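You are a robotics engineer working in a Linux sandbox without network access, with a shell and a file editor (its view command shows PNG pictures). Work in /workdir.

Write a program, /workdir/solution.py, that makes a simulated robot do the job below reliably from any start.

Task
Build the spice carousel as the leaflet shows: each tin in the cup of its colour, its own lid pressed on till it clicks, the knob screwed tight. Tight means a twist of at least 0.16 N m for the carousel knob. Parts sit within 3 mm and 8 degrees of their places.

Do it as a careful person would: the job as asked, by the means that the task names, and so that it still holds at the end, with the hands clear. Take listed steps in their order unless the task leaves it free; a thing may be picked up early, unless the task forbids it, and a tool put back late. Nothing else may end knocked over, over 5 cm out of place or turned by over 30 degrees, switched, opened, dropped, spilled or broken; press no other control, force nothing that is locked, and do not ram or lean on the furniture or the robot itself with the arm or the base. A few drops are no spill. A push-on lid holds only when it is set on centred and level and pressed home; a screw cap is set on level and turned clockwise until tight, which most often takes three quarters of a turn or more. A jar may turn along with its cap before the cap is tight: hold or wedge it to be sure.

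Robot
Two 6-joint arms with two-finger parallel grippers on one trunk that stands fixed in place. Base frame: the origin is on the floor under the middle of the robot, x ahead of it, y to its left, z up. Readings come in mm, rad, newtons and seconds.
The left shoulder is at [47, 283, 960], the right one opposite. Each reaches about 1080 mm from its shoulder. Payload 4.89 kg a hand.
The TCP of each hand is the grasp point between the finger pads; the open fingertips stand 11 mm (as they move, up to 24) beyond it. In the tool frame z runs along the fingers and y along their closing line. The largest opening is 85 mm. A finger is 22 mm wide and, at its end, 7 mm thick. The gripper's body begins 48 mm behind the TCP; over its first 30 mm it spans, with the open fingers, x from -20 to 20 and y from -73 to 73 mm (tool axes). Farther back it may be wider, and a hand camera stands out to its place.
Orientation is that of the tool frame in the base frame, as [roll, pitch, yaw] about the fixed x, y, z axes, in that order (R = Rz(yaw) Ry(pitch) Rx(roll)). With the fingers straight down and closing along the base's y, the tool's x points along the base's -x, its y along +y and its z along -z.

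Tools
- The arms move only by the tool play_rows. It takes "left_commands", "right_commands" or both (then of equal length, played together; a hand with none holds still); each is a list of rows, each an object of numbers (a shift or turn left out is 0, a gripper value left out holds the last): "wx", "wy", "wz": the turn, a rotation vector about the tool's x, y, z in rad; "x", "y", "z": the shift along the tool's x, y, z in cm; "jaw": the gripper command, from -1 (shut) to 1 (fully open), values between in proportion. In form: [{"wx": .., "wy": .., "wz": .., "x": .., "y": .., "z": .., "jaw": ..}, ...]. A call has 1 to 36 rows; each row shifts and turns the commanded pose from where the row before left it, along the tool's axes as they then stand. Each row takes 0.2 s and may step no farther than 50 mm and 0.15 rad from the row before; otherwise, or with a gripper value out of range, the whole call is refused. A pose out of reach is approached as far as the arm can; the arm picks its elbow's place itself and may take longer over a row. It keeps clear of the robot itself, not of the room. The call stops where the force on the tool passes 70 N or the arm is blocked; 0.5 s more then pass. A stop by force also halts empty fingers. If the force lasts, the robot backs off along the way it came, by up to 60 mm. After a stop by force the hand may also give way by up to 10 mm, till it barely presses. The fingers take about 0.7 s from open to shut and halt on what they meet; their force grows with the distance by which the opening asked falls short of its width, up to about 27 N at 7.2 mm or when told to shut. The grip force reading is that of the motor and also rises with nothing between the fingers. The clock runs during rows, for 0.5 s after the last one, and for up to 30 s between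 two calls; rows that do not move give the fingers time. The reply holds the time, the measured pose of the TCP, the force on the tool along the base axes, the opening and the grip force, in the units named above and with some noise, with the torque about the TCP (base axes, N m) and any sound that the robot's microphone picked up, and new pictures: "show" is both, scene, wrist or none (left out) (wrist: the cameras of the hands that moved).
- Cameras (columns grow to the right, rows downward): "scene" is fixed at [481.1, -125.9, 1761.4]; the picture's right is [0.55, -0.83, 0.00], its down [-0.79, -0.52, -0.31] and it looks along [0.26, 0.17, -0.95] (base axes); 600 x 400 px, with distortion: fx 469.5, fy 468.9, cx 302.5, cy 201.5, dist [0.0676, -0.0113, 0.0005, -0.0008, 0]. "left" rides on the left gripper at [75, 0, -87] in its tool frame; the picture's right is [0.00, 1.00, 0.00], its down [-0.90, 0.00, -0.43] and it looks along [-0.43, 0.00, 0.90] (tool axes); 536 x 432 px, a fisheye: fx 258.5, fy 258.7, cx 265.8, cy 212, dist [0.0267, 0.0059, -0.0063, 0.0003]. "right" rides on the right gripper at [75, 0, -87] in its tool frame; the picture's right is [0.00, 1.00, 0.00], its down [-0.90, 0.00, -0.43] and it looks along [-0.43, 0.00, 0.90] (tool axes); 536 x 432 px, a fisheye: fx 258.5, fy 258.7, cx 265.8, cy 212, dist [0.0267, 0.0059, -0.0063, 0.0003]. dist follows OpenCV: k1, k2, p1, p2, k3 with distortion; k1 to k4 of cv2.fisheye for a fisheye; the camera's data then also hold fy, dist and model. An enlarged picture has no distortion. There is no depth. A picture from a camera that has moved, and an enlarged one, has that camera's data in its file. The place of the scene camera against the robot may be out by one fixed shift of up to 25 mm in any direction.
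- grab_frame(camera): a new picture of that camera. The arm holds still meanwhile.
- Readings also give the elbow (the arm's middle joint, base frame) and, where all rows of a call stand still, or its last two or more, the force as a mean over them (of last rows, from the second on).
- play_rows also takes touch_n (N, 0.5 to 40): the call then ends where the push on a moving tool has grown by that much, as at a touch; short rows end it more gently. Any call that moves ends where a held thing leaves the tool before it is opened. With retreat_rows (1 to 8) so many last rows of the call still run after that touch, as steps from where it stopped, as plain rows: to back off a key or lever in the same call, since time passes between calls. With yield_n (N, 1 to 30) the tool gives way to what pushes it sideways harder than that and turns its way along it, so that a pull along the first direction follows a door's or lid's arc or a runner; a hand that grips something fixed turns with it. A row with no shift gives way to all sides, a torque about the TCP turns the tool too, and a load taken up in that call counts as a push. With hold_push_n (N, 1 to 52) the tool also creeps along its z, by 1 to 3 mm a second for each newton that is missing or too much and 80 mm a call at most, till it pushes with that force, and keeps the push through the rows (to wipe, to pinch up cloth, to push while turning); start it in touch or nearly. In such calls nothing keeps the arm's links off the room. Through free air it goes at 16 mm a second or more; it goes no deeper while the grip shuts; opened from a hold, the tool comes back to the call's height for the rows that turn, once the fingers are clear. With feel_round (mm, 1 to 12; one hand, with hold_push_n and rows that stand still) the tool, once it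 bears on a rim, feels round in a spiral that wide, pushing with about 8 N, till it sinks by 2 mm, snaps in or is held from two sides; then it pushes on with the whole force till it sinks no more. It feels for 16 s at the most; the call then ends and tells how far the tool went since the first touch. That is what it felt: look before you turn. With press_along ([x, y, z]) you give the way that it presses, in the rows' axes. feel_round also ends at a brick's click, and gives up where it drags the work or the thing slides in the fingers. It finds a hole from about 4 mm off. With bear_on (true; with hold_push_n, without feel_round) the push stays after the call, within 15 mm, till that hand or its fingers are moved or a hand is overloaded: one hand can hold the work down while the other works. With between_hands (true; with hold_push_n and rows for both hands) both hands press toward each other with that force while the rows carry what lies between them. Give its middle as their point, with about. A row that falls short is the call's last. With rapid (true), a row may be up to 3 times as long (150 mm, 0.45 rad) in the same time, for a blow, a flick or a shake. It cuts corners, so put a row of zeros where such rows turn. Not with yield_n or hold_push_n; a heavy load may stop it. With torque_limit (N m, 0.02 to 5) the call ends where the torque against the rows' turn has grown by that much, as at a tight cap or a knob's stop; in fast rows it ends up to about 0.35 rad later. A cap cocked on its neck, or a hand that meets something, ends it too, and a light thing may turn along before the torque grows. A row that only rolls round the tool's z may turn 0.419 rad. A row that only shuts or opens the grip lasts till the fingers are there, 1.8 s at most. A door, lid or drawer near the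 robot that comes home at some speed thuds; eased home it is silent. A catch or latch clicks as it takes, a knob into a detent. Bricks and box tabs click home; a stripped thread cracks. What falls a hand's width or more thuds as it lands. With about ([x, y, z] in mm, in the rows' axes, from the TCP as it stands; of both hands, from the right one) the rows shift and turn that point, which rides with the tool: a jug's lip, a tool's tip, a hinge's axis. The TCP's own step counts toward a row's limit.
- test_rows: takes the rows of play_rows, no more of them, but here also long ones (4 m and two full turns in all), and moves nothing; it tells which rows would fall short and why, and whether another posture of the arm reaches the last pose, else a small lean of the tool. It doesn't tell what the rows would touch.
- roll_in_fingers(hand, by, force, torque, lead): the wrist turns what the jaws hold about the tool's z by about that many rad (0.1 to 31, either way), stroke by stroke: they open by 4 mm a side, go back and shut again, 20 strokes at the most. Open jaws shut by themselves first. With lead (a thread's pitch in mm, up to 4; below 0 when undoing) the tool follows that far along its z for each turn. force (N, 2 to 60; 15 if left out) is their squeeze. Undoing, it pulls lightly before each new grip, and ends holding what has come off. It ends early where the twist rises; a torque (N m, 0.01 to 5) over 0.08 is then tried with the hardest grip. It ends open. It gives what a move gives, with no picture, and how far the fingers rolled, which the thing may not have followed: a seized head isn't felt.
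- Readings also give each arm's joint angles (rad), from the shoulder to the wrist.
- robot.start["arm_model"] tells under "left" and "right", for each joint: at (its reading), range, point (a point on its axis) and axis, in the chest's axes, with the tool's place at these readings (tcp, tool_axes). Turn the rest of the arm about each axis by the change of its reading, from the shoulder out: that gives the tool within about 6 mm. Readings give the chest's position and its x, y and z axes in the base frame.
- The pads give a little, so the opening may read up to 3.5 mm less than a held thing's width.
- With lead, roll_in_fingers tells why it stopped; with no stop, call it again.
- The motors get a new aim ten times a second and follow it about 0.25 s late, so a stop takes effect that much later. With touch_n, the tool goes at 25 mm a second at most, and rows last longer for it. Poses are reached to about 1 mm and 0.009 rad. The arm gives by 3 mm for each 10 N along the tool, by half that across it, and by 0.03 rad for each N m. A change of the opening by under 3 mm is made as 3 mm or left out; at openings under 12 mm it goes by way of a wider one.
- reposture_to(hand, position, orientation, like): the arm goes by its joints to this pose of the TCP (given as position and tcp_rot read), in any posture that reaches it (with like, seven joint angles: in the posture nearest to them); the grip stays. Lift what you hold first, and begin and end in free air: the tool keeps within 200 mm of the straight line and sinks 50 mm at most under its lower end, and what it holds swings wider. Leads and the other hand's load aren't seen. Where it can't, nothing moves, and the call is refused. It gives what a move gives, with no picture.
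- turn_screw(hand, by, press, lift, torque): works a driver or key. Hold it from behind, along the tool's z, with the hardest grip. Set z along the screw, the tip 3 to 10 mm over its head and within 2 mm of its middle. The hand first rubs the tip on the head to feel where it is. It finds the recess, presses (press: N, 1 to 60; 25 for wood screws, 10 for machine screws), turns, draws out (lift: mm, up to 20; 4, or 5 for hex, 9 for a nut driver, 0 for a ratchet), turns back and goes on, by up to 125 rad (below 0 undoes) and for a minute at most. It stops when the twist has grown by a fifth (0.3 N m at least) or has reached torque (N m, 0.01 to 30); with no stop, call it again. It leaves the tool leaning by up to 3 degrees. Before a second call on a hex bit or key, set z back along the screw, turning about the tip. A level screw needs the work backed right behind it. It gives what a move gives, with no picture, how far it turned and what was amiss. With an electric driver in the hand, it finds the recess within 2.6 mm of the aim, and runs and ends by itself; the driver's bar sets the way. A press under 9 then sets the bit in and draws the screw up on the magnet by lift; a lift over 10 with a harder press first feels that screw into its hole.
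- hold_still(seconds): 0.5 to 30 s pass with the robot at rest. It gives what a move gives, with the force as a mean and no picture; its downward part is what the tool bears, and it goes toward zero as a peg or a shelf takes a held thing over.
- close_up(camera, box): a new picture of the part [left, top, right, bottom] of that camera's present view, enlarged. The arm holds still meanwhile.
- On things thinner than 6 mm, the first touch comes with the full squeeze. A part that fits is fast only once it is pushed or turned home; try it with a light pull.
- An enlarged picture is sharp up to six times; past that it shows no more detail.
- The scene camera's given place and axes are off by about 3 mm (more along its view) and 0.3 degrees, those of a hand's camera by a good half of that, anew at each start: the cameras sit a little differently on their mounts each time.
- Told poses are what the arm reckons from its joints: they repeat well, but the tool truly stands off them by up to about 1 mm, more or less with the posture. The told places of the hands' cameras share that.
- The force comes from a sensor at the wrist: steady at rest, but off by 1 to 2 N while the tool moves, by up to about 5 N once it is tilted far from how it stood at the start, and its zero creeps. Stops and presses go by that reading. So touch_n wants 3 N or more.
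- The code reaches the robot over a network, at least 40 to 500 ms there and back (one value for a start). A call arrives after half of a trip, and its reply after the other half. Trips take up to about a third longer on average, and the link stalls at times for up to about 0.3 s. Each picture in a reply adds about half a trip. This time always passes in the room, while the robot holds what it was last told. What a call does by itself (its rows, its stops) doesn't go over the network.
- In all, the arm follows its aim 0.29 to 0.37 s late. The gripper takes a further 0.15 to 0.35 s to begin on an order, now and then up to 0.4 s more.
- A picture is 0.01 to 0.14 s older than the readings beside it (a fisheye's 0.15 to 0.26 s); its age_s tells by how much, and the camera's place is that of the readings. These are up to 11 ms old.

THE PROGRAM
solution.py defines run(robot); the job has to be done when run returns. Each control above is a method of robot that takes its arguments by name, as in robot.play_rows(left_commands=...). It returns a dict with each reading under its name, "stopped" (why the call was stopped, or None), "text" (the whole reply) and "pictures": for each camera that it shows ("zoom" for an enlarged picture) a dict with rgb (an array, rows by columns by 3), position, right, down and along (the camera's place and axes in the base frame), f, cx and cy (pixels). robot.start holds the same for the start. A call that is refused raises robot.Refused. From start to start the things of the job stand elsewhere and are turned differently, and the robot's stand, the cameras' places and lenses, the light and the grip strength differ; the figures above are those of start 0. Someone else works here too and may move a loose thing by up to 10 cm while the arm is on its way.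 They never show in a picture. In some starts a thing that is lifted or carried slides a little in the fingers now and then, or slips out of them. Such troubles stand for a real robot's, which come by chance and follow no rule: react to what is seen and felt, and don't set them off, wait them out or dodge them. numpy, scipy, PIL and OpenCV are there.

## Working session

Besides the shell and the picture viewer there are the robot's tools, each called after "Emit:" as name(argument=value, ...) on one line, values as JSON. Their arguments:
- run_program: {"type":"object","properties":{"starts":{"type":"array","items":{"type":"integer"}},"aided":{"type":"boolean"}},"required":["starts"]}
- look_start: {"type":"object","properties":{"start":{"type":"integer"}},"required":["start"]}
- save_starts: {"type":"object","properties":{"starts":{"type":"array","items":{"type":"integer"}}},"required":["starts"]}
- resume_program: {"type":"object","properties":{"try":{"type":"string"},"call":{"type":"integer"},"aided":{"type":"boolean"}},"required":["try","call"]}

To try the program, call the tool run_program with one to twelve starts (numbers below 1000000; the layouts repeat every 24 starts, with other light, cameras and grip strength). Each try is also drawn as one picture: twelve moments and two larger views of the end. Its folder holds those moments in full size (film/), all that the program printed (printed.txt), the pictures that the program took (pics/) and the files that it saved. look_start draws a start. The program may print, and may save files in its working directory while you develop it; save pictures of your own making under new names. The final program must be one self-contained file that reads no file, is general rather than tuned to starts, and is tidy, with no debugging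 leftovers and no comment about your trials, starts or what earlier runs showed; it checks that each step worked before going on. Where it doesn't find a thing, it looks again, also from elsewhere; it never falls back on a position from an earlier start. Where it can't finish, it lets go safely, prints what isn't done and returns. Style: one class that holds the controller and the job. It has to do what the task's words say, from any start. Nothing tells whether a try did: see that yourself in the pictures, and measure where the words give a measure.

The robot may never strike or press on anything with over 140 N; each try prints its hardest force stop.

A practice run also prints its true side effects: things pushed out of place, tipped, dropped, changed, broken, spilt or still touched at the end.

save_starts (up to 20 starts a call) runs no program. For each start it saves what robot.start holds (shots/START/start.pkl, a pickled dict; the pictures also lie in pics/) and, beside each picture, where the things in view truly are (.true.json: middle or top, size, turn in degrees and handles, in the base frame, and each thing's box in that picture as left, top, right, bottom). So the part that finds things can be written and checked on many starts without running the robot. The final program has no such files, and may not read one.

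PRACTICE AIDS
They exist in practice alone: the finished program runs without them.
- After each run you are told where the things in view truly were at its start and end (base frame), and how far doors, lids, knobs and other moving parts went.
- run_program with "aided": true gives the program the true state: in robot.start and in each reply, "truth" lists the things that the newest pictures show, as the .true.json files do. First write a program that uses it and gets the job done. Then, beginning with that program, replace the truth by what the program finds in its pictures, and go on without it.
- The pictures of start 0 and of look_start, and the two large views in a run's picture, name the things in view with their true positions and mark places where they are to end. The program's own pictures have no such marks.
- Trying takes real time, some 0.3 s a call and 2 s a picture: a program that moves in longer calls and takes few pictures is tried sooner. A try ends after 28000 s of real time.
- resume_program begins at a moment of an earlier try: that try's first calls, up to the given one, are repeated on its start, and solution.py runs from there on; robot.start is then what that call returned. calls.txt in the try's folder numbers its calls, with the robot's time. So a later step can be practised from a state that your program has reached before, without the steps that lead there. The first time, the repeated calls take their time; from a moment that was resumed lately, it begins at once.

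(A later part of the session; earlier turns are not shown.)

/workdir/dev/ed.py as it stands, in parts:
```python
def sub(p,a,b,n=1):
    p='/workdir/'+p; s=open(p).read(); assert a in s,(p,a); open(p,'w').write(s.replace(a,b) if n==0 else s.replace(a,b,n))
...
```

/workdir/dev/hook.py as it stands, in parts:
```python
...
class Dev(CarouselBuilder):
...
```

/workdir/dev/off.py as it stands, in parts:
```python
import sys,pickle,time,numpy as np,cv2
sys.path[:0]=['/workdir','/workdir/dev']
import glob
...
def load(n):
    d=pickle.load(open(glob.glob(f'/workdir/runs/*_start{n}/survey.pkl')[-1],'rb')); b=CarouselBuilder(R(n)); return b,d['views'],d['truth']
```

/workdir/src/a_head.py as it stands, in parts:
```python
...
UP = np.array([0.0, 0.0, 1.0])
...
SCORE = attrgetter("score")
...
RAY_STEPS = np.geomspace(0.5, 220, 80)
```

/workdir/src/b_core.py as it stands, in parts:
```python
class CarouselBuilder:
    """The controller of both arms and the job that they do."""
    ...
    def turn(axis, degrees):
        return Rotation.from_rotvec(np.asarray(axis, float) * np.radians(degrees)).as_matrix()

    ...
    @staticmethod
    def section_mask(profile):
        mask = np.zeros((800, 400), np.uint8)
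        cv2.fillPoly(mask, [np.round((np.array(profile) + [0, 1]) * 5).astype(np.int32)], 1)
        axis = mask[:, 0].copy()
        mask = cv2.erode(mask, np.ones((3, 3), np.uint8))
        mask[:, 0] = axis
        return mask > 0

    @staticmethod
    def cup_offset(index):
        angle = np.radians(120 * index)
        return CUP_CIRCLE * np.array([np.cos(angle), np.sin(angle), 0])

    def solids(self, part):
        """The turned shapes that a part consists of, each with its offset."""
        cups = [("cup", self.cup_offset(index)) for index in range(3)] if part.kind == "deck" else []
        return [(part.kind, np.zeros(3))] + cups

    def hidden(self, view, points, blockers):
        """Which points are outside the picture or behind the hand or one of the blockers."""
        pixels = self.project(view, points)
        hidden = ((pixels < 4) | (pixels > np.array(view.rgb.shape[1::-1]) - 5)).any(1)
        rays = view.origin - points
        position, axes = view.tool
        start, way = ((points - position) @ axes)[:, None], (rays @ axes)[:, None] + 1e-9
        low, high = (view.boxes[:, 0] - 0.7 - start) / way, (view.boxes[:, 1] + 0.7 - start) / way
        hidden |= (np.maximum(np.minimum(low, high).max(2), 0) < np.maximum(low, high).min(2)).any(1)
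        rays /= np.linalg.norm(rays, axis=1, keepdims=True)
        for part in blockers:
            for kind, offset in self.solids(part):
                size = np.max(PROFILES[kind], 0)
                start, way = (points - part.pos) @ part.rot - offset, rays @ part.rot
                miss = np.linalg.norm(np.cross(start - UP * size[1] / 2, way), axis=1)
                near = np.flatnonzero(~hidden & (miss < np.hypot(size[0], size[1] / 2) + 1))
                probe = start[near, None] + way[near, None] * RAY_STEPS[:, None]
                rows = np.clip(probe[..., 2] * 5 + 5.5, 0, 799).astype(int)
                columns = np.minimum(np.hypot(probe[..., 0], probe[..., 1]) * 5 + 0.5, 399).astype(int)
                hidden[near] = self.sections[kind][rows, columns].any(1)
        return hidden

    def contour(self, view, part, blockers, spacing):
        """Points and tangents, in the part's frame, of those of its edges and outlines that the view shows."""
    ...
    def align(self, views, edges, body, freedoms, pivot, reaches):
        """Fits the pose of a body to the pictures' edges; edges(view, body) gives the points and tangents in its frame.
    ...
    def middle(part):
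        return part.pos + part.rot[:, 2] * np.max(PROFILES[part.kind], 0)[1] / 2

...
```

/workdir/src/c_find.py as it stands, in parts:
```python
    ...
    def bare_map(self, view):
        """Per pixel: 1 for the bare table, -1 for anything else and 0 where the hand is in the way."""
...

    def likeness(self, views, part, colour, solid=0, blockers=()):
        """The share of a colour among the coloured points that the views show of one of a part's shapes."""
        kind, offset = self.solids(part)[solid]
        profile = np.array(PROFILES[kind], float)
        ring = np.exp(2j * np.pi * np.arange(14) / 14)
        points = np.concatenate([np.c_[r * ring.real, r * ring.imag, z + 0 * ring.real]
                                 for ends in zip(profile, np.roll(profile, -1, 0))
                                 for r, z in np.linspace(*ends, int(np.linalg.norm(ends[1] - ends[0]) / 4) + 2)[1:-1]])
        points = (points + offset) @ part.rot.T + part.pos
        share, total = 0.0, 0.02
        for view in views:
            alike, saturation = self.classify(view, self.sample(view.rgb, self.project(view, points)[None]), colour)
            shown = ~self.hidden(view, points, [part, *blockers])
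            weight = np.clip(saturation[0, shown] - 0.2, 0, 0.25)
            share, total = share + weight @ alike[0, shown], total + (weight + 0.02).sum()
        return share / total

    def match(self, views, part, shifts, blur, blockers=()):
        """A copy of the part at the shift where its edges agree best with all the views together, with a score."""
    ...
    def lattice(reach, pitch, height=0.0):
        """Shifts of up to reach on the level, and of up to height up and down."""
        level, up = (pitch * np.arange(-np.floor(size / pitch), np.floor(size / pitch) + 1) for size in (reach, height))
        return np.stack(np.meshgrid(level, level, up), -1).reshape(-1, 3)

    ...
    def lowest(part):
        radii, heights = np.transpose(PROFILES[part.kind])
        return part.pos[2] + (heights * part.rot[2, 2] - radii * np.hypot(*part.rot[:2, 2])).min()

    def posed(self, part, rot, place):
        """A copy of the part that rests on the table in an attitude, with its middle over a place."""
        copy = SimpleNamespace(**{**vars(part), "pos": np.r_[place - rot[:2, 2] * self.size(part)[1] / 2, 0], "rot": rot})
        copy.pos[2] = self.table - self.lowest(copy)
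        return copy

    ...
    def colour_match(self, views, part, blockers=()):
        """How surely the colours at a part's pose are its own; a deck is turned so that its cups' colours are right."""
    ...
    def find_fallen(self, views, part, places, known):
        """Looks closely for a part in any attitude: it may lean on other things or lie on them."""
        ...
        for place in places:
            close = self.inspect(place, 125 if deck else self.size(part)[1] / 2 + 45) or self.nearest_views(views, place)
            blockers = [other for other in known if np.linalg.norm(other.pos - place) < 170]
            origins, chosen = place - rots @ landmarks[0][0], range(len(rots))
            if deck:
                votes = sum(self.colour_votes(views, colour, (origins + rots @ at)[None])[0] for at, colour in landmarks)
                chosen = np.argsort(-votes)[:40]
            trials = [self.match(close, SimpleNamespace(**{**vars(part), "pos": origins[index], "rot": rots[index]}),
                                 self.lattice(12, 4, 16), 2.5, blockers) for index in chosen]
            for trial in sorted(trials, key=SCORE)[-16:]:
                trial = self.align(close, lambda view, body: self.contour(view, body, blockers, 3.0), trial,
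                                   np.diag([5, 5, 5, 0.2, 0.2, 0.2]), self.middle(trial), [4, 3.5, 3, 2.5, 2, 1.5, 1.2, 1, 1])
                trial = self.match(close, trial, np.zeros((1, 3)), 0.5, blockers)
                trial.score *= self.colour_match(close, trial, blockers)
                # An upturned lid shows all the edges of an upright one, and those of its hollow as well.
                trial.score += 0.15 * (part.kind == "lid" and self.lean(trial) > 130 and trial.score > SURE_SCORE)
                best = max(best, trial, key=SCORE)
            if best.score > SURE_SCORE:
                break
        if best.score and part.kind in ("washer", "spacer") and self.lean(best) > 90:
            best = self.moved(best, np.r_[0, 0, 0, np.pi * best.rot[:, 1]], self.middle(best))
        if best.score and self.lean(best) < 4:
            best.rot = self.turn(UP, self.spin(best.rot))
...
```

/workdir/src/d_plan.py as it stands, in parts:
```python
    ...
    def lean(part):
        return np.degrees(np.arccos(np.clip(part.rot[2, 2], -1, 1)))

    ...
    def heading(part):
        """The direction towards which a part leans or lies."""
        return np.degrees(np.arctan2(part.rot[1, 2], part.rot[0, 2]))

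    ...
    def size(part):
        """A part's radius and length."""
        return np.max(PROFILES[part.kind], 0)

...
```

View /tmp/m.jpg

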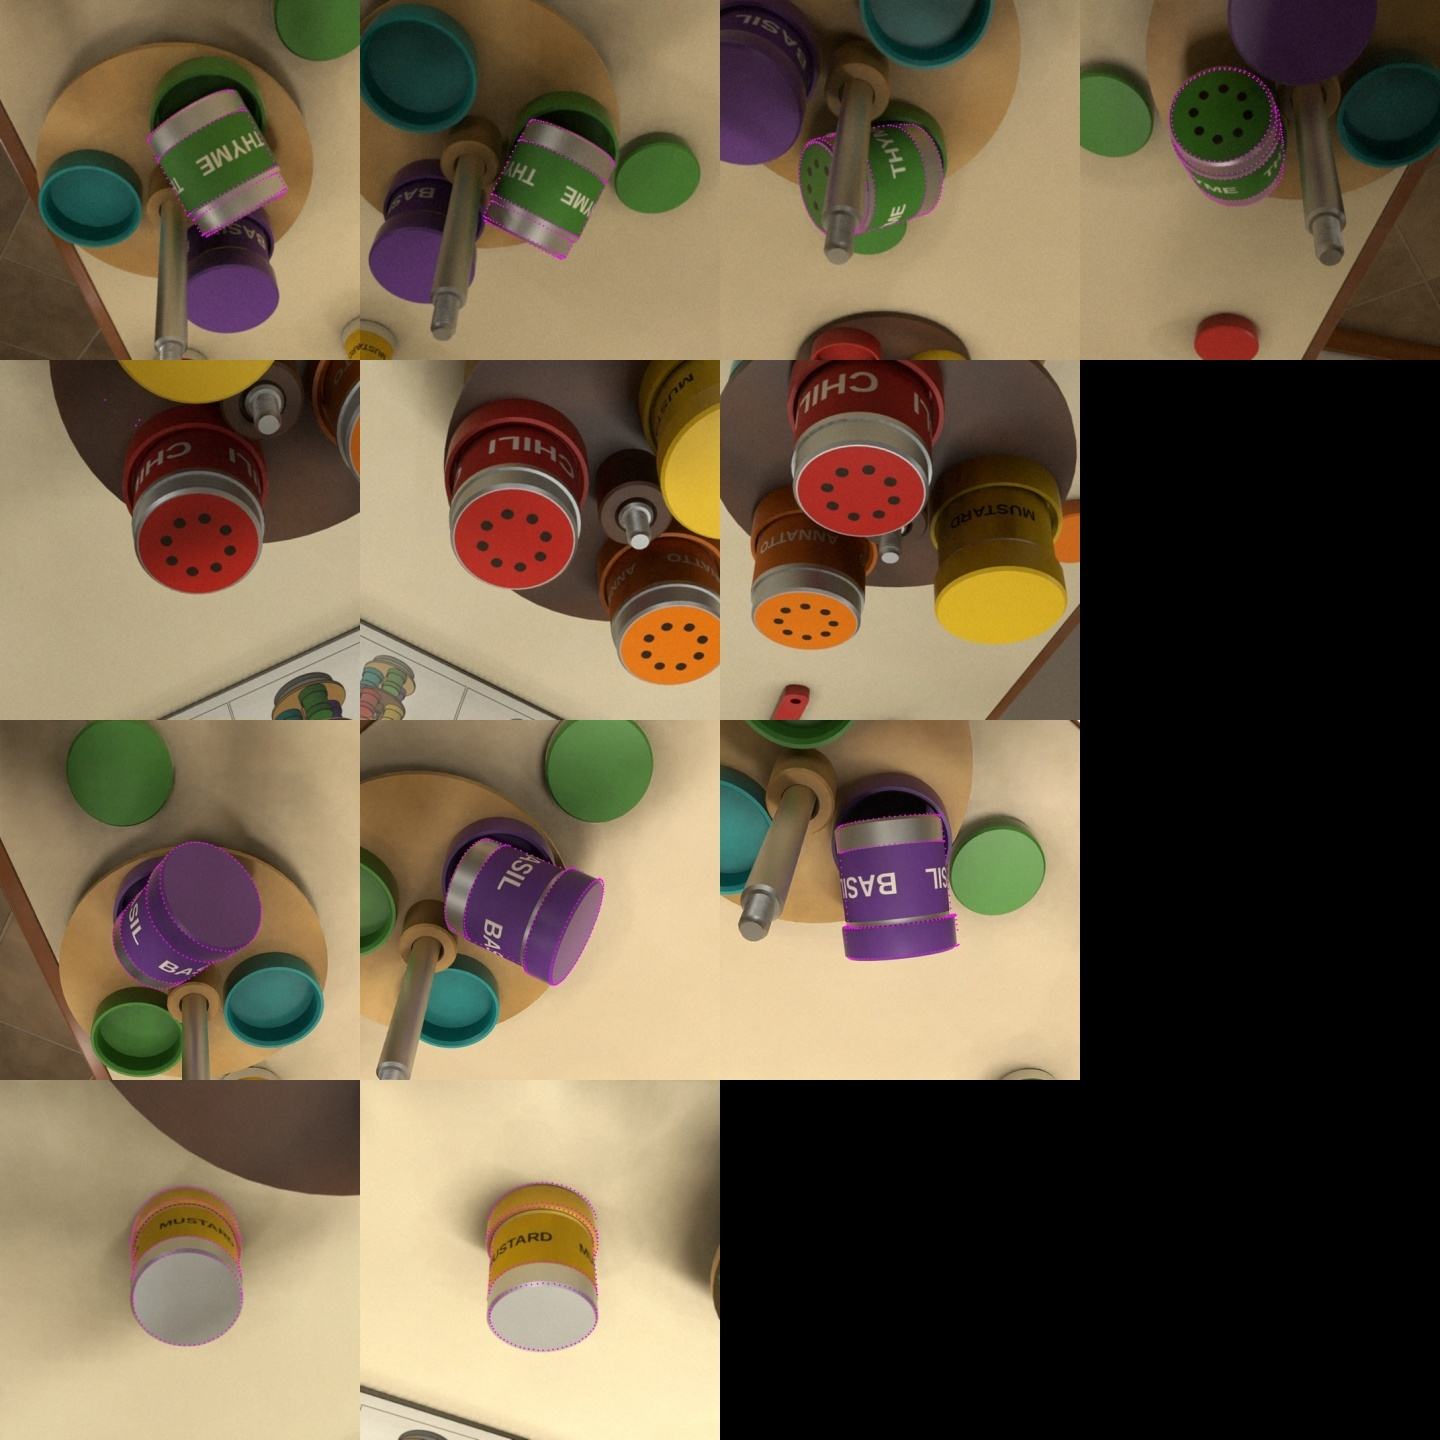

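```bash
cd /workdir; cp -r src /tmp/src_v2; cat dev/ed.py; cat > /tmp/e1.py <<'EOF'
import sys; sys.path.insert(0,'/workdir/dev')
from ed import *
B='/workdir/src/b_core.py'; C='/workdir/src/c_find.py'; D='/workdir/src/d_plan.py'; E='/workdir/src/e_handle.py'; F='/workdir/src/f_job.py'; A='/workdir/src/a_head.py'
sub(B,'''    def section_mask(profile):
        mask''','''    def section_mask(profile):
        """How deep inside a turned shape each point of its half section lies, at five points to the mm."""
        mask''')
sub(B,'''        mask = cv2.erode(mask, np.ones((3, 3), np.uint8))
        mask[:, 0] = axis
        return mask > 0
''','''        mask = cv2.erode(mask, np.ones((3, 3), np.uint8))
        mask[:, 0] = axis
        return cv2.distanceTransform(mask, cv2.DIST_L2, 5) / 5

    def depth_in(self, kind, points):
        rows = np.clip(points[..., 2] * 5 + 5.5, 0, 799).astype(int)
        columns = np.minimum(np.hypot(points[..., 0], points[..., 1]) * 5 + 0.5, 399).astype(int)
        return self.sections[kind][rows, columns]
''')
sub(B,'''                probe = start[near, None] + way[near, None] * RAY_STEPS[:, None]
                rows = np.clip(probe[..., 2] * 5 + 5.5, 0, 799).astype(int)
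                columns = np.minimum(np.hypot(probe[..., 0], probe[..., 1]) * 5 + 0.5, 399).astype(int)
                hidden[near] = self.sections[kind][rows, columns].any(1)
''','''                hidden[near] = self.depth_in(kind, start[near, None] + way[near, None] * RAY_STEPS[:, None]).any(1)
''')
sub(C,'''    def likeness(self, views, part, colour, solid=0, blockers=()):
        """The share of a colour among the coloured points that the views show of one of a part's shapes."""
        kind, offset''','''    def skin(self, part, solid=0):
        """Points all over one of a part's shapes."""
        kind, offset''')
sub(C,'''        points = (points + offset) @ part.rot.T + part.pos
        share, total = 0.0, 0.02
''','''        return (points + offset) @ part.rot.T + part.pos

    def overlap(self, part, others):
        """How deep a part would reach into the table or into other parts."""
        pairs = [pair for other in others for pair in ((part, other), (other, part))]
        return max([self.table - self.lowest(part)] + [self.depth_in(kind, (self.skin(one) - two.pos) @ two.rot - offset).max()
                                                       for one, two in pairs for kind, offset in self.solids(two)])

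    def likeness(self, views, part, colour, solid=0, blockers=()):
        """The share of a colour among the coloured points that the views show of one of a part's shapes."""
        points, share, total = self.skin(part, solid), 0.0, 0.02
''')
EOF
python3 /tmp/e1.py
cat > dev/t6.py <<'EOF'
from off import *
import os; os.chdir('/tmp')
class L:
    Refused=Exception; n=0
    def log(s,*a): print(*a)
def get(f):
    run=os.path.dirname(f); b=Dev.load(L(),run+'/ck_foot.pkl'); d=pickle.load(open(f,'rb'))
    for _,V in d['close']:
        for v in V: v.slopes={}; v.patches={}
    return b,d
if __name__=='__main__':
    b,d=get('/workdir/runs/023_start81/fallen233.pkl'); T=d['truth']; print(T)
    p=d['part']
    for place,V in d['close'][:2]:
        print(place)
        bl=[o for o in d['known'] if np.linalg.norm(o.pos-place)<170]
        R=[]
        for h in range(0,360,10):
            q=b.posed(p,b.turn(UP,h)@b.turn([0,1,0],87),np.array(T['centre'][:2],float))
            q=b.align(V,lambda view,body:b.contour(view,body,bl,3.0),q,np.diag([5,5,5,.2,.2,.2]),b.middle(q),[4,3.5,3,2.5,2,1.5,1.2,1,1])
            q=b.match(V,q,np.zeros((1,3)),.5,bl); R.append((q.score,b.colour_match(V,q,bl),h,b.heading(q),b.lean(q),b.middle(q),b.overlap(q,bl)))
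        for r in sorted(R,key=lambda r:-r[0])[:6]: print([np.round(x,2) for x in r])
EOF
OMP_NUM_THREADS=1 python3 dev/t6.py
```

```text
def sub(p,a,b,n=1):
    p='/workdir/'+p; s=open(p).read(); assert a in s,(p,a); open(p,'w').write(s.replace(a,b) if n==0 else s.replace(a,b,n))
def between(p,a,b,new):
    p='/workdir/'+p; s=open(p).read(); i=s.index(a); j=s.index(b,i+1) if b else len(s); open(p,'w').write(s[:i]+new+s[j:])
{'name': 'basil tin', 'centre': [681.0, -184.0, 763.0], 'size': [47.0, 47.0, 52.0], 'yaw': 77.0, 'tilt': 87, 'foot_top_z': [732.0, 793.0]}
[ 681.         -185.          762.34831171]Traceback (most recent call last):
  File "/tmp/e1.py", line 4, in <module>
    sub(B,'''    def section_mask(profile):
    ~~~^^^^^^^^^^^^^^^^^^^^^^^^^^^^^^^^^^^^
            mask''','''    def section_mask(profile):
            ^^^^^^^^^^^^^^^^^^^^^^^^^^^^^^^^^^^^^^^^^
            """How deep inside a turned shape each point of its half section lies, at five points to the mm."""
            ^^^^^^^^^^^^^^^^^^^^^^^^^^^^^^^^^^^^^^^^^^^^^^^^^^^^^^^^^^^^^^^^^^^^^^^^^^^^^^^^^^^^^^^^^^^^^^^^^^^
            mask''')
            ^^^^^^^^
  File "/workdir/dev/ed.py", line 2, in sub
    p='/workdir/'+p; s=open(p).read(); assert a in s,(p,a); open(p,'w').write(s.replace(a,b) if n==0 else s.replace(a,b,n))
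                       ~~~~^^^
FileNotFoundError: [Errno 2] No such file or directory: '/workdir//workdir/src/b_core.py'
Traceback (most recent call last):
  File "/workdir/dev/t6.py", line 21, in <module>
    q=b.match(V,q,np.zeros((1,3)),.5,bl); R.append((q.score,b.colour_match(V,q,bl),h,b.heading(q),b.lean(q),b.middle(q),b.overlap(q,bl)))
                                                                                                                        ^^^^^^^^^
AttributeError: 'Dev' object has no attribute 'overlap'
```

```bash
cd /workdir; sed -i "s#p='/workdir/'+p;#p=p if p[0]=='/' else '/workdir/'+p;#" dev/ed.py; python3 /tmp/e1.py; OMP_NUM_THREADS=1 python3 dev/t6.py
```

```text
{'name': 'basil tin', 'centre': [681.0, -184.0, 763.0], 'size': [47.0, 47.0, 52.0], 'yaw': 77.0, 'tilt': 87, 'foot_top_z': [732.0, 793.0]}
[ 681.         -185.          762.34831171]
[np.float64(0.92), np.float64(1.0), np.int64(330), np.float64(-24.15), np.float64(86.47), array([ 681.66, -184.01,  762.51]), np.float32(0.0)]
[np.float64(0.92), np.float64(1.0), np.int64(340), np.float64(-24.19), np.float64(86.61), array([ 681.68, -184.03,  762.46]), np.float32(0.0)]
[np.float64(0.88), np.float64(1.0), np.int64(350), np.float64(-24.44), np.float64(88.33), array([ 681.66, -184.04,  762.54]), np.float64(0.15)]
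[np.float64(0.87), np.float64(1.0), np.int64(320), np.float64(-24.33), np.float64(85.2), array([ 681.7 , -183.95,  762.46]), np.float32(0.0)]
[np.float64(0.47), np.float64(1.0), np.int64(160), np.float64(159.45), np.float64(98.15), array([ 681.89, -184.35,  762.77]), np.float64(3.86)]
[np.float64(0.45), np.float64(1.0), np.int64(150), np.float64(149.62), np.float64(95.66), array([ 682.  , -184.36,  763.21]), np.float64(2.42)]
[ 690.  -190.   763.7]
[np.float64(0.92), np.float64(1.0), np.int64(330), np.float64(-24.08), np.float64(86.31), array([ 681.64, -184.01,  762.4 ]), np.float32(0.0)]
[np.float64(0.92), np.float64(1.0), np.int64(340), np.float64(-24.0), np.float64(86.33), array([ 681.67, -184.02,  762.32]), np.float32(0.0)]
[np.float64(0.91), np.float64(1.0), np.int64(320), np.float64(-24.78), np.float64(86.29), array([ 681.69, -183.89,  762.37]), np.float32(0.0)]
[np.float64(0.88), np.float64(1.0), np.int64(350), np.float64(-24.34), np.float64(88.14), array([ 681.63, -183.99,  762.43]), np.float64(0.21)]
[np.float64(0.49), np.float64(1.0), np.int64(160), np.float64(159.94), np.float64(98.6), array([ 682.37, -184.59,  762.56]), np.float64(4.25)]
[np.float64(0.45), np.float64(1.0), np.int64(150), np.float64(149.72), np.float64(95.58), array([ 681.89, -184.38,  762.61]), np.float64(2.99)]
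```

```bash
cd /workdir; cat > dev/t7.py <<'EOF'
from t6 import *
step=18
angles = [(heading, tilt, 0) for tilt in range(0, 181, step) for heading in np.linspace(0, 360, int(360 / step * np.sin(np.radians(tilt))) + 1, endpoint=False)]
rots = Rotation.from_euler("ZYZ", angles, degrees=True).as_matrix()
import glob
for f in sorted(glob.glob('/workdir/runs/023_*/fallen*.pkl')):
    b,d=get(f); T=d['truth']; p=d['part']
    if p.kind=='deck' or T['centre'][2]<700 or not 20<T['tilt']<160: continue
    c=[x for x in d['close'] if np.linalg.norm(x[0]-T['centre'])<25 and x[1]]
    if not c: print(f,'no place',[x[0].round() for x in d['close']],T['centre']); continue
    place,V=c[0]; bl=[o for o in d['known'] if np.linalg.norm(o.pos-place)<170]
    R=[]
    for h in range(0,360,15):
        rot=b.turn(UP,h)@b.turn([0,1,0],T['tilt']); q=SimpleNamespace(**{**vars(p),'rot':rot,'pos':np.array(T['centre'])-rot[:,2]*b.size(p)[1]/2})
        q=b.align(V,lambda view,body:b.contour(view,body,bl,3.0),q,np.diag([5,5,5,.2,.2,.2]),b.middle(q),[4,3.5,3,2.5,2,1.5,1.2,1,1])
        R.append(b.match(V,q,np.zeros((1,3)),.5,bl))
    t=max(R,key=SCORE); out=f"{f[-26:]} {p.name} true sc {t.score:.2f} off {(b.middle(t)-place).round()} nv={len(V)}"
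    for blur,lat in ((2.5,(12,4,16)),(1.5,(12,3,15)),(1.8,(12,4,16)),(3.5,(12,4,16))):
        tr=sorted([b.match(V,SimpleNamespace(**{**vars(p),'pos':place-r[:,2]*b.size(p)[1]/2,'rot':r}),b.lattice(*lat),blur,bl) for r in rots],key=SCORE,reverse=True)
        k=[i for i,x in enumerate(tr) if x.rot[:,2]@t.rot[:,2]>np.cos(np.radians(15)) and np.linalg.norm(b.middle(x)-b.middle(t))<6]
        out+=f" | {k[:2]} {tr[k[0]].score if k else 0:.2f}/{tr[0].score:.2f}"
    print(out,flush=True)
EOF
OMP_NUM_THREADS=1 python3 dev/t7.py
```

```text
/023_start72/fallen173.pkl purple tin true sc 0.91 off [6. 9. 4.] nv=4 | [0] 0.57/0.57 | [0] 0.77/0.77 | [0] 0.59/0.59 | [] 0.00/0.54
/023_start72/fallen287.pkl green tin true sc 0.78 off [ 4.  9. -8.] nv=4 | [1, 4] 0.44/0.52 | [1, 2] 0.46/0.55 | [1, 4] 0.47/0.58 | [7] 0.35/0.43
/workdir/runs/023_start74/fallen304.pkl no place [array([744., -82., 794.]), array([818.,  74., 803.]), array([840.,  74., 758.])] [752.0, -78.0, 763.0]
/023_start74/fallen371.pkl teal tin true sc 0.82 off [0. 2. 0.] nv=4 | [6] 0.52/0.54 | [0, 24] 0.65/0.65 | [0, 28] 0.57/0.57 | [] 0.00/0.58
/023_start74/fallen621.pkl orange tin true sc 0.79 off [-18.  10.   5.] nv=3 | [] 0.00/0.44 | [] 0.00/0.42 | [] 0.00/0.45 | [] 0.00/0.48
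/workdir/runs/023_start76/fallen569.pkl no place [array([810.,  -4., 920.]), array([821.,  -6., 902.]), array([792., 452., 764.]), array([798., 536., 776.]), array([1008.,  491.,  758.]), array([999., 128., 758.]), array([888.,   2., 758.])] [802.0, -44.0, 764.0]
/workdir/runs/023_start76/fallen625.pkl no place [array([810., -10., 914.]), array([821.,  -6., 902.]), array([798., 434., 746.]), array([840.,   2., 836.]), array([903.,  11., 758.]), array([1002.,  131.,  758.]), array([888.,  62., 758.])] [802.0, -44.0, 764.0]
/workdir/runs/023_start76/fallen687.pkl no place [array([810.,  -4., 920.]), array([821.,  -6., 902.]), array([798.,   8., 884.]), array([792., 452., 764.]), array([ 999., -181.,  758.]), array([1008.,  590.,  758.]), array([ 996., -139.,  758.])] [802.0, -44.0, 764.0]
/workdir/runs/023_start76/fallen744.pkl no place [array([810., -10., 914.]), array([822.,  -6., 902.]), array([798., 434., 746.]), array([804., 524., 746.]), array([903.,   8., 758.]), array([891.,  59., 758.]), array([999., 125., 758.])] [802.0, -44.0, 764.0]
/023_start76/fallen808.pkl red lid true sc 0.79 off [-13.   5.   3.] nv=3 | [0, 1] 0.82/0.82 | [1, 4] 0.77/0.77 | [0, 1] 0.79/0.79 | [0, 1] 0.82/0.82
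/023_start77/fallen288.pkl purple tin true sc 0.75 off [-9.  3.  8.] nv=4 | [1] 0.49/0.49 | [0] 0.67/0.67 | [0] 0.55/0.55 | [3] 0.42/0.46
/023_start77/fallen409.pkl green tin true sc 0.72 off [ 15.  -6. -15.] nv=3 | [4] 0.44/0.49 | [1] 0.50/0.54 | [3] 0.44/0.50 | [3] 0.41/0.48
/023_start77/fallen455.pkl green tin true sc 0.82 off [ 15.  -6. -14.] nv=4 | [1, 12] 0.52/0.56 | [0, 19] 0.58/0.58 | [0, 14] 0.55/0.55 | [2, 18] 0.48/0.53
/023_start77/fallen508.pkl green tin true sc 0.82 off [ 15.  -6. -14.] nv=4 | [1, 10] 0.53/0.56 | [1, 17] 0.57/0.58 | [0, 12] 0.55/0.55 | [2, 17] 0.48/0.54
/023_start78/fallen238.pkl purple tin true sc 0.89 off [-4. -8. -5.] nv=3 | [2] 0.57/0.60 | [0, 1] 0.67/0.67 | [1] 0.59/0.63 | [13, 37] 0.51/0.55
/023_start78/fallen390.pkl teal tin true sc 0.93 off [ 5.  5. -5.] nv=4 | [5, 34] 0.52/0.56 | [0, 4] 0.63/0.63 | [0, 11] 0.56/0.56 | [] 0.00/0.60
/023_start81/fallen233.pkl purple tin true sc 0.92 off [1. 1. 0.] nv=4 | [38] 0.37/0.51 | [1, 5] 0.51/0.53 | [3, 25] 0.45/0.53 | [] 0.00/0.53
/023_start81/fallen317.pkl purple tin true sc 0.91 off [1. 2. 0.] nv=4 | [27] 0.39/0.51 | [1, 2] 0.52/0.53 | [5, 7] 0.44/0.53 | [] 0.00/0.53
/023_start81/fallen403.pkl purple tin true sc 0.92 off [1. 1. 0.] nv=4 | [28] 0.39/0.51 | [1, 2] 0.49/0.53 | [5, 7] 0.44/0.54 | [] 0.00/0.53
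```

```bash
cd /workdir; cat > /tmp/e2.py <<'EOF'
import sys; sys.path.insert(0,'/workdir/dev')
from ed import *
B='/workdir/src/b_core.py'; C='/workdir/src/c_find.py'; D='/workdir/src/d_plan.py'; E='/workdir/src/e_handle.py'; F='/workdir/src/f_job.py'; A='/workdir/src/a_head.py'
sub(C,'''                                 self.lattice(12, 4, 16), 2.5, blockers) for index in chosen]
            for trial in sorted(trials, key=SCORE)[-16:]:
''','''                                 self.lattice(15, 3, 15), 1.5, blockers) for index in chosen]
            for trial in sorted(trials, key=SCORE)[-16:]:
''')
sub(C,'''                trial.score *= self.colour_match(close, trial, blockers)
''','''                trial.score *= self.colour_match(close, trial, blockers) * (self.overlap(trial, blockers) < 4)
''')
EOF
python3 /tmp/e2.py
cat > dev/t8.py <<'EOF'
from t6 import *
import glob
Dev.find_fallen=CarouselBuilder.find_fallen
for f in sorted(glob.glob('/workdir/runs/023_*/fallen*.pkl'))[int(sys.argv[1])::2]:
    b,d=get(f); T=d['truth']; p=d['part']; run=os.path.dirname(f); n=int(f.split('fallen')[1][:-4])
    sv=min((int(x.split('survey')[1][:-4]) for x in glob.glob(run+'/survey*.pkl') if int(x.split('survey')[1][:-4])>=n))
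    S=pickle.load(open(f'{run}/survey{sv}.pkl','rb')); V=S['views']; vars(b).update(pickle.loads(S['before'])[0])
    if p.kind=='deck':
        for v in V: v.bare=b.bare_map(v)
    C=[c for c in d['close']]; it=iter(C); b.inspect=lambda place,r: next(it)[1]
    t=time.process_time(); q=b.find_fallen(V,p,[c[0] for c in C],d['known']); o=d['result']
    e=lambda q: f"{q.score:.2f} err={np.linalg.norm(b.middle(q)-T['centre']):.0f} lean={b.lean(q):.0f}" if q.score else '0'
    print(f[-24:],p.name,'tilt',T['tilt'],'| old',e(o),'| new',e(q),f'cpu {time.process_time()-t:.0f}',flush=True)
EOF
export OMP_NUM_THREADS=1; (python3 dev/t8.py 0 > /tmp/o0 2>&1 & python3 dev/t8.py 1 > /tmp/o1 2>&1; wait); cat /tmp/o0 /tmp/o1 | sort
```

```text
Still running in the background as job /tmp/bash_jobs.1000/a6fc03a3d364 (pid 5160).
```

```bash
sleep 200; cat /tmp/o0 /tmp/o1 | sort
```

```text
023_start72/fallen97.pkl herb deck tilt 9 | old 0.99 err=1 lean=9 | new 0.99 err=1 lean=9 cpu 10
023_start73/fallen65.pkl foot tilt 0 | old 0.81 err=2 lean=0 | new 0.84 err=2 lean=0 cpu 8
023_start74/fallen76.pkl washer tilt 0 | old 0.95 err=1 lean=0 | new 0.95 err=1 lean=0 cpu 4
023_start75/fallen63.pkl foot tilt 0 | old 0.91 err=2 lean=0 | new 0.91 err=2 lean=0 cpu 16
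023_start77/fallen97.pkl washer tilt 0 | old 0.95 err=1 lean=0 | new 0.95 err=1 lean=0 cpu 4
023_start78/fallen61.pkl foot tilt 0 | old 1.04 err=1 lean=0 | new 1.03 err=1 lean=0 cpu 12
023_start81/fallen76.pkl washer tilt 0 | old 0.98 err=1 lean=0 | new 0.98 err=1 lean=0 cpu 4
23_start72/fallen105.pkl purple tin tilt 0 | old 0.98 err=2 lean=0 | new 0.98 err=2 lean=0 cpu 8
23_start72/fallen173.pkl purple tin tilt 87 | old 0.90 err=2 lean=87 | new 0.91 err=2 lean=87 cpu 8
23_start72/fallen287.pkl green tin tilt 90 | old 0.79 err=1 lean=91 | new 0.78 err=1 lean=90 cpu 49
23_start72/fallen296.pkl green lid tilt 0 | old 1.01 err=1 lean=0 | new 1.01 err=1 lean=0 cpu 5
23_start72/fallen304.pkl orange lid tilt 0 | old 1.01 err=1 lean=0 | new 1.01 err=1 lean=0 cpu 6
23_start72/fallen399.pkl teal tin tilt 0 | old 0.95 err=2 lean=0 | new 0.95 err=2 lean=0 cpu 11
23_start72/fallen471.pkl green lid tilt 180 | old 0.73 err=856 lean=19 | new 0.02 err=981 lean=15 cpu 26
23_start72/fallen545.pkl green lid tilt 180 | old 0.71 err=856 lean=159 | new 0.07 err=982 lean=67 cpu 28
23_start72/fallen619.pkl green lid tilt 180 | old 0.57 err=882 lean=157 | new 0.39 err=896 lean=0 cpu 30
23_start72/fallen678.pkl green lid tilt 180 | old 0.55 err=883 lean=177 | new 0.19 err=938 lean=29 cpu 34
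23_start73/fallen155.pkl washer tilt 0 | old 0.79 err=1 lean=0 | new 0.79 err=1 lean=0 cpu 25
23_start73/fallen206.pkl herb deck tilt 0 | old 0.99 err=2 lean=0 | new 0.99 err=2 lean=0 cpu 11
23_start73/fallen286.pkl purple tin tilt 87 | old 0.59 err=731 lean=172 | new 0.51 err=782 lean=149 cpu 29
23_start73/fallen340.pkl purple tin tilt 87 | old 0.77 err=743 lean=13 | new 0.53 err=782 lean=149 cpu 22
23_start73/fallen401.pkl purple tin tilt 87 | old 0.65 err=742 lean=15 | new 0.43 err=781 lean=161 cpu 25
23_start73/fallen464.pkl purple tin tilt 87 | old 0.75 err=744 lean=7 | new 0.41 err=780 lean=160 cpu 26
23_start74/fallen125.pkl herb deck tilt 0 | old 1.04 err=1 lean=0 | new 1.04 err=1 lean=0 cpu 5
23_start74/fallen180.pkl purple tin tilt 0 | old 0.91 err=1 lean=0 | new 0.91 err=1 lean=0 cpu 7
23_start74/fallen235.pkl green tin tilt 0 | old 0.98 err=0 lean=0 | new 0.99 err=0 lean=0 cpu 9
23_start74/fallen304.pkl teal tin tilt 87 | old 0.88 err=171 lean=15 | new 0.26 err=14 lean=38 cpu 16
23_start74/fallen371.pkl teal tin tilt 87 | old 0.81 err=0 lean=87 | new 0.81 err=0 lean=87 cpu 34
23_start74/fallen458.pkl green lid tilt 0 | old 1.00 err=1 lean=0 | new 1.00 err=1 lean=0 cpu 7
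23_start74/fallen532.pkl spice deck tilt 0 | old 1.03 err=2 lean=0 | new 1.03 err=1 lean=0 cpu 14
23_start74/fallen621.pkl orange tin tilt 90 | old 0.69 err=1 lean=87 | new 0.78 err=0 lean=90 cpu 40
23_start74/fallen702.pkl yellow tin tilt 180 | old 0.94 err=1 lean=180 | new 0.95 err=0 lean=180 cpu 5
23_start74/fallen725.pkl yellow tin tilt 180 | old 0.95 err=1 lean=179 | new 0.95 err=1 lean=180 cpu 5
23_start74/fallen767.pkl yellow tin tilt 180 | old 0.97 err=1 lean=179 | new 0.97 err=1 lean=179 cpu 6
23_start75/fallen134.pkl washer tilt 90 | old 0.54 err=2286 lean=22 | new 0.37 err=2680 lean=53 cpu 21
23_start75/fallen142.pkl green tin tilt 0 | old 1.03 err=1 lean=0 | new 1.03 err=1 lean=0 cpu 7
23_start75/fallen212.pkl washer tilt 90 | old 0.39 err=2895 lean=24 | new 0.39 err=2679 lean=54 cpu 22
23_start75/fallen277.pkl washer tilt 90 | old 0.50 err=2290 lean=13 | new 0.39 err=2677 lean=56 cpu 20
23_start75/fallen339.pkl washer tilt 90 | old 0.36 err=2699 lean=56 | new 0.38 err=2679 lean=56 cpu 20
23_start75/fallen401.pkl washer tilt 90 | old 0.48 err=2288 lean=19 | new 0.39 err=2677 lean=59 cpu 19
23_start75/fallen461.pkl washer tilt 90 | old 0.39 err=2700 lean=56 | new 0.38 err=2679 lean=55 cpu 16
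23_start76/fallen124.pkl washer tilt 0 | old 0.75 err=1 lean=0 | new 0.77 err=1 lean=0 cpu 24
23_start76/fallen156.pkl herb deck tilt 0 | old 1.00 err=1 lean=0 | new 1.00 err=1 lean=0 cpu 7
23_start76/fallen268.pkl green lid tilt 0 | old 0.89 err=2 lean=0 | new 0.90 err=2 lean=0 cpu 4
23_start76/fallen333.pkl spacer tilt 0 | old 0.78 err=2 lean=0 | new 0.78 err=2 lean=0 cpu 8
23_start76/fallen363.pkl spice deck tilt 0 | old 1.04 err=1 lean=0 | new 1.04 err=1 lean=0 cpu 8
23_start76/fallen445.pkl orange tin tilt 2 | old 0.97 err=1 lean=0 | new 0.97 err=1 lean=0 cpu 12
23_start76/fallen481.pkl yellow tin tilt 0 | old 0.99 err=2 lean=0 | new 1.00 err=2 lean=0 cpu 8
23_start76/fallen569.pkl red lid tilt 103 | old 0.51 err=133 lean=171 | new 0.50 err=563 lean=68 cpu 25
23_start76/fallen625.pkl red lid tilt 103 | old 0.59 err=133 lean=169 | new 0.45 err=140 lean=18 cpu 22
23_start76/fallen687.pkl red lid tilt 103 | old 0.53 err=133 lean=171 | new 0.46 err=490 lean=67 cpu 30
23_start76/fallen744.pkl red lid tilt 103 | old 0.56 err=135 lean=169 | new 0.43 err=140 lean=18 cpu 26
23_start76/fallen808.pkl red lid tilt 103 | old 0.91 err=3 lean=78 | new 0.91 err=4 lean=78 cpu 29
23_start77/fallen150.pkl herb deck tilt 0 | old 0.97 err=2 lean=0 | new 0.97 err=2 lean=0 cpu 9
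23_start77/fallen165.pkl yellow tin tilt 0 | old 0.61 err=388 lean=147 | new 0.44 err=382 lean=52 cpu 20
23_start77/fallen191.pkl yellow tin tilt 0 | old 0.84 err=388 lean=7 | new 0.42 err=379 lean=132 cpu 7
23_start77/fallen257.pkl yellow tin tilt 0 | old 0.89 err=1 lean=0 | new 0.89 err=1 lean=0 cpu 6
23_start77/fallen288.pkl purple tin tilt 91 | old 0.76 err=1 lean=91 | new 0.76 err=1 lean=91 cpu 34
23_start77/fallen331.pkl purple tin tilt 0 | old 0.99 err=1 lean=0 | new 0.99 err=1 lean=0 cpu 8
23_start77/fallen409.pkl green tin tilt 55 | old 0.74 err=2 lean=124 | new 0.74 err=2 lean=125 cpu 34
23_start77/fallen455.pkl green tin tilt 55 | old 0.82 err=1 lean=55 | new 0.82 err=1 lean=55 cpu 38
23_start77/fallen508.pkl green tin tilt 55 | old 0.79 err=1 lean=55 | new 0.81 err=1 lean=55 cpu 33
23_start78/fallen132.pkl washer tilt 0 | old 0.80 err=2 lean=0 | new 0.80 err=2 lean=0 cpu 25
23_start78/fallen167.pkl herb deck tilt 23 | old 1.01 err=0 lean=23 | new 0.86 err=3 lean=24 cpu 6
23_start78/fallen238.pkl purple tin tilt 64 | old 0.90 err=2 lean=63 | new 0.91 err=2 lean=64 cpu 6
23_start78/fallen271.pkl green tin tilt 0 | old 0.98 err=1 lean=0 | new 0.94 err=1 lean=0 cpu 5
23_start78/fallen275.pkl purple tin tilt 0 | old 0.95 err=1 lean=0 | new 0.94 err=1 lean=0 cpu 3
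23_start78/fallen346.pkl teal tin tilt 0 | old 1.00 err=1 lean=0 | new 1.00 err=1 lean=0 cpu 7
23_start78/fallen390.pkl teal tin tilt 87 | old 0.91 err=1 lean=87 | new 0.93 err=1 lean=87 cpu 17
23_start81/fallen129.pkl herb deck tilt 0 | old 1.04 err=1 lean=0 | new 1.04 err=1 lean=0 cpu 11
23_start81/fallen233.pkl purple tin tilt 87 | old 0.70 err=287 lean=16 | new 0.92 err=1 lean=87 cpu 8
23_start81/fallen317.pkl purple tin tilt 87 | old 0.70 err=287 lean=18 | new 0.91 err=1 lean=86 cpu 7
23_start81/fallen403.pkl purple tin tilt 87 | old 0.77 err=286 lean=17 | new 0.92 err=1 lean=86 cpu 6
```

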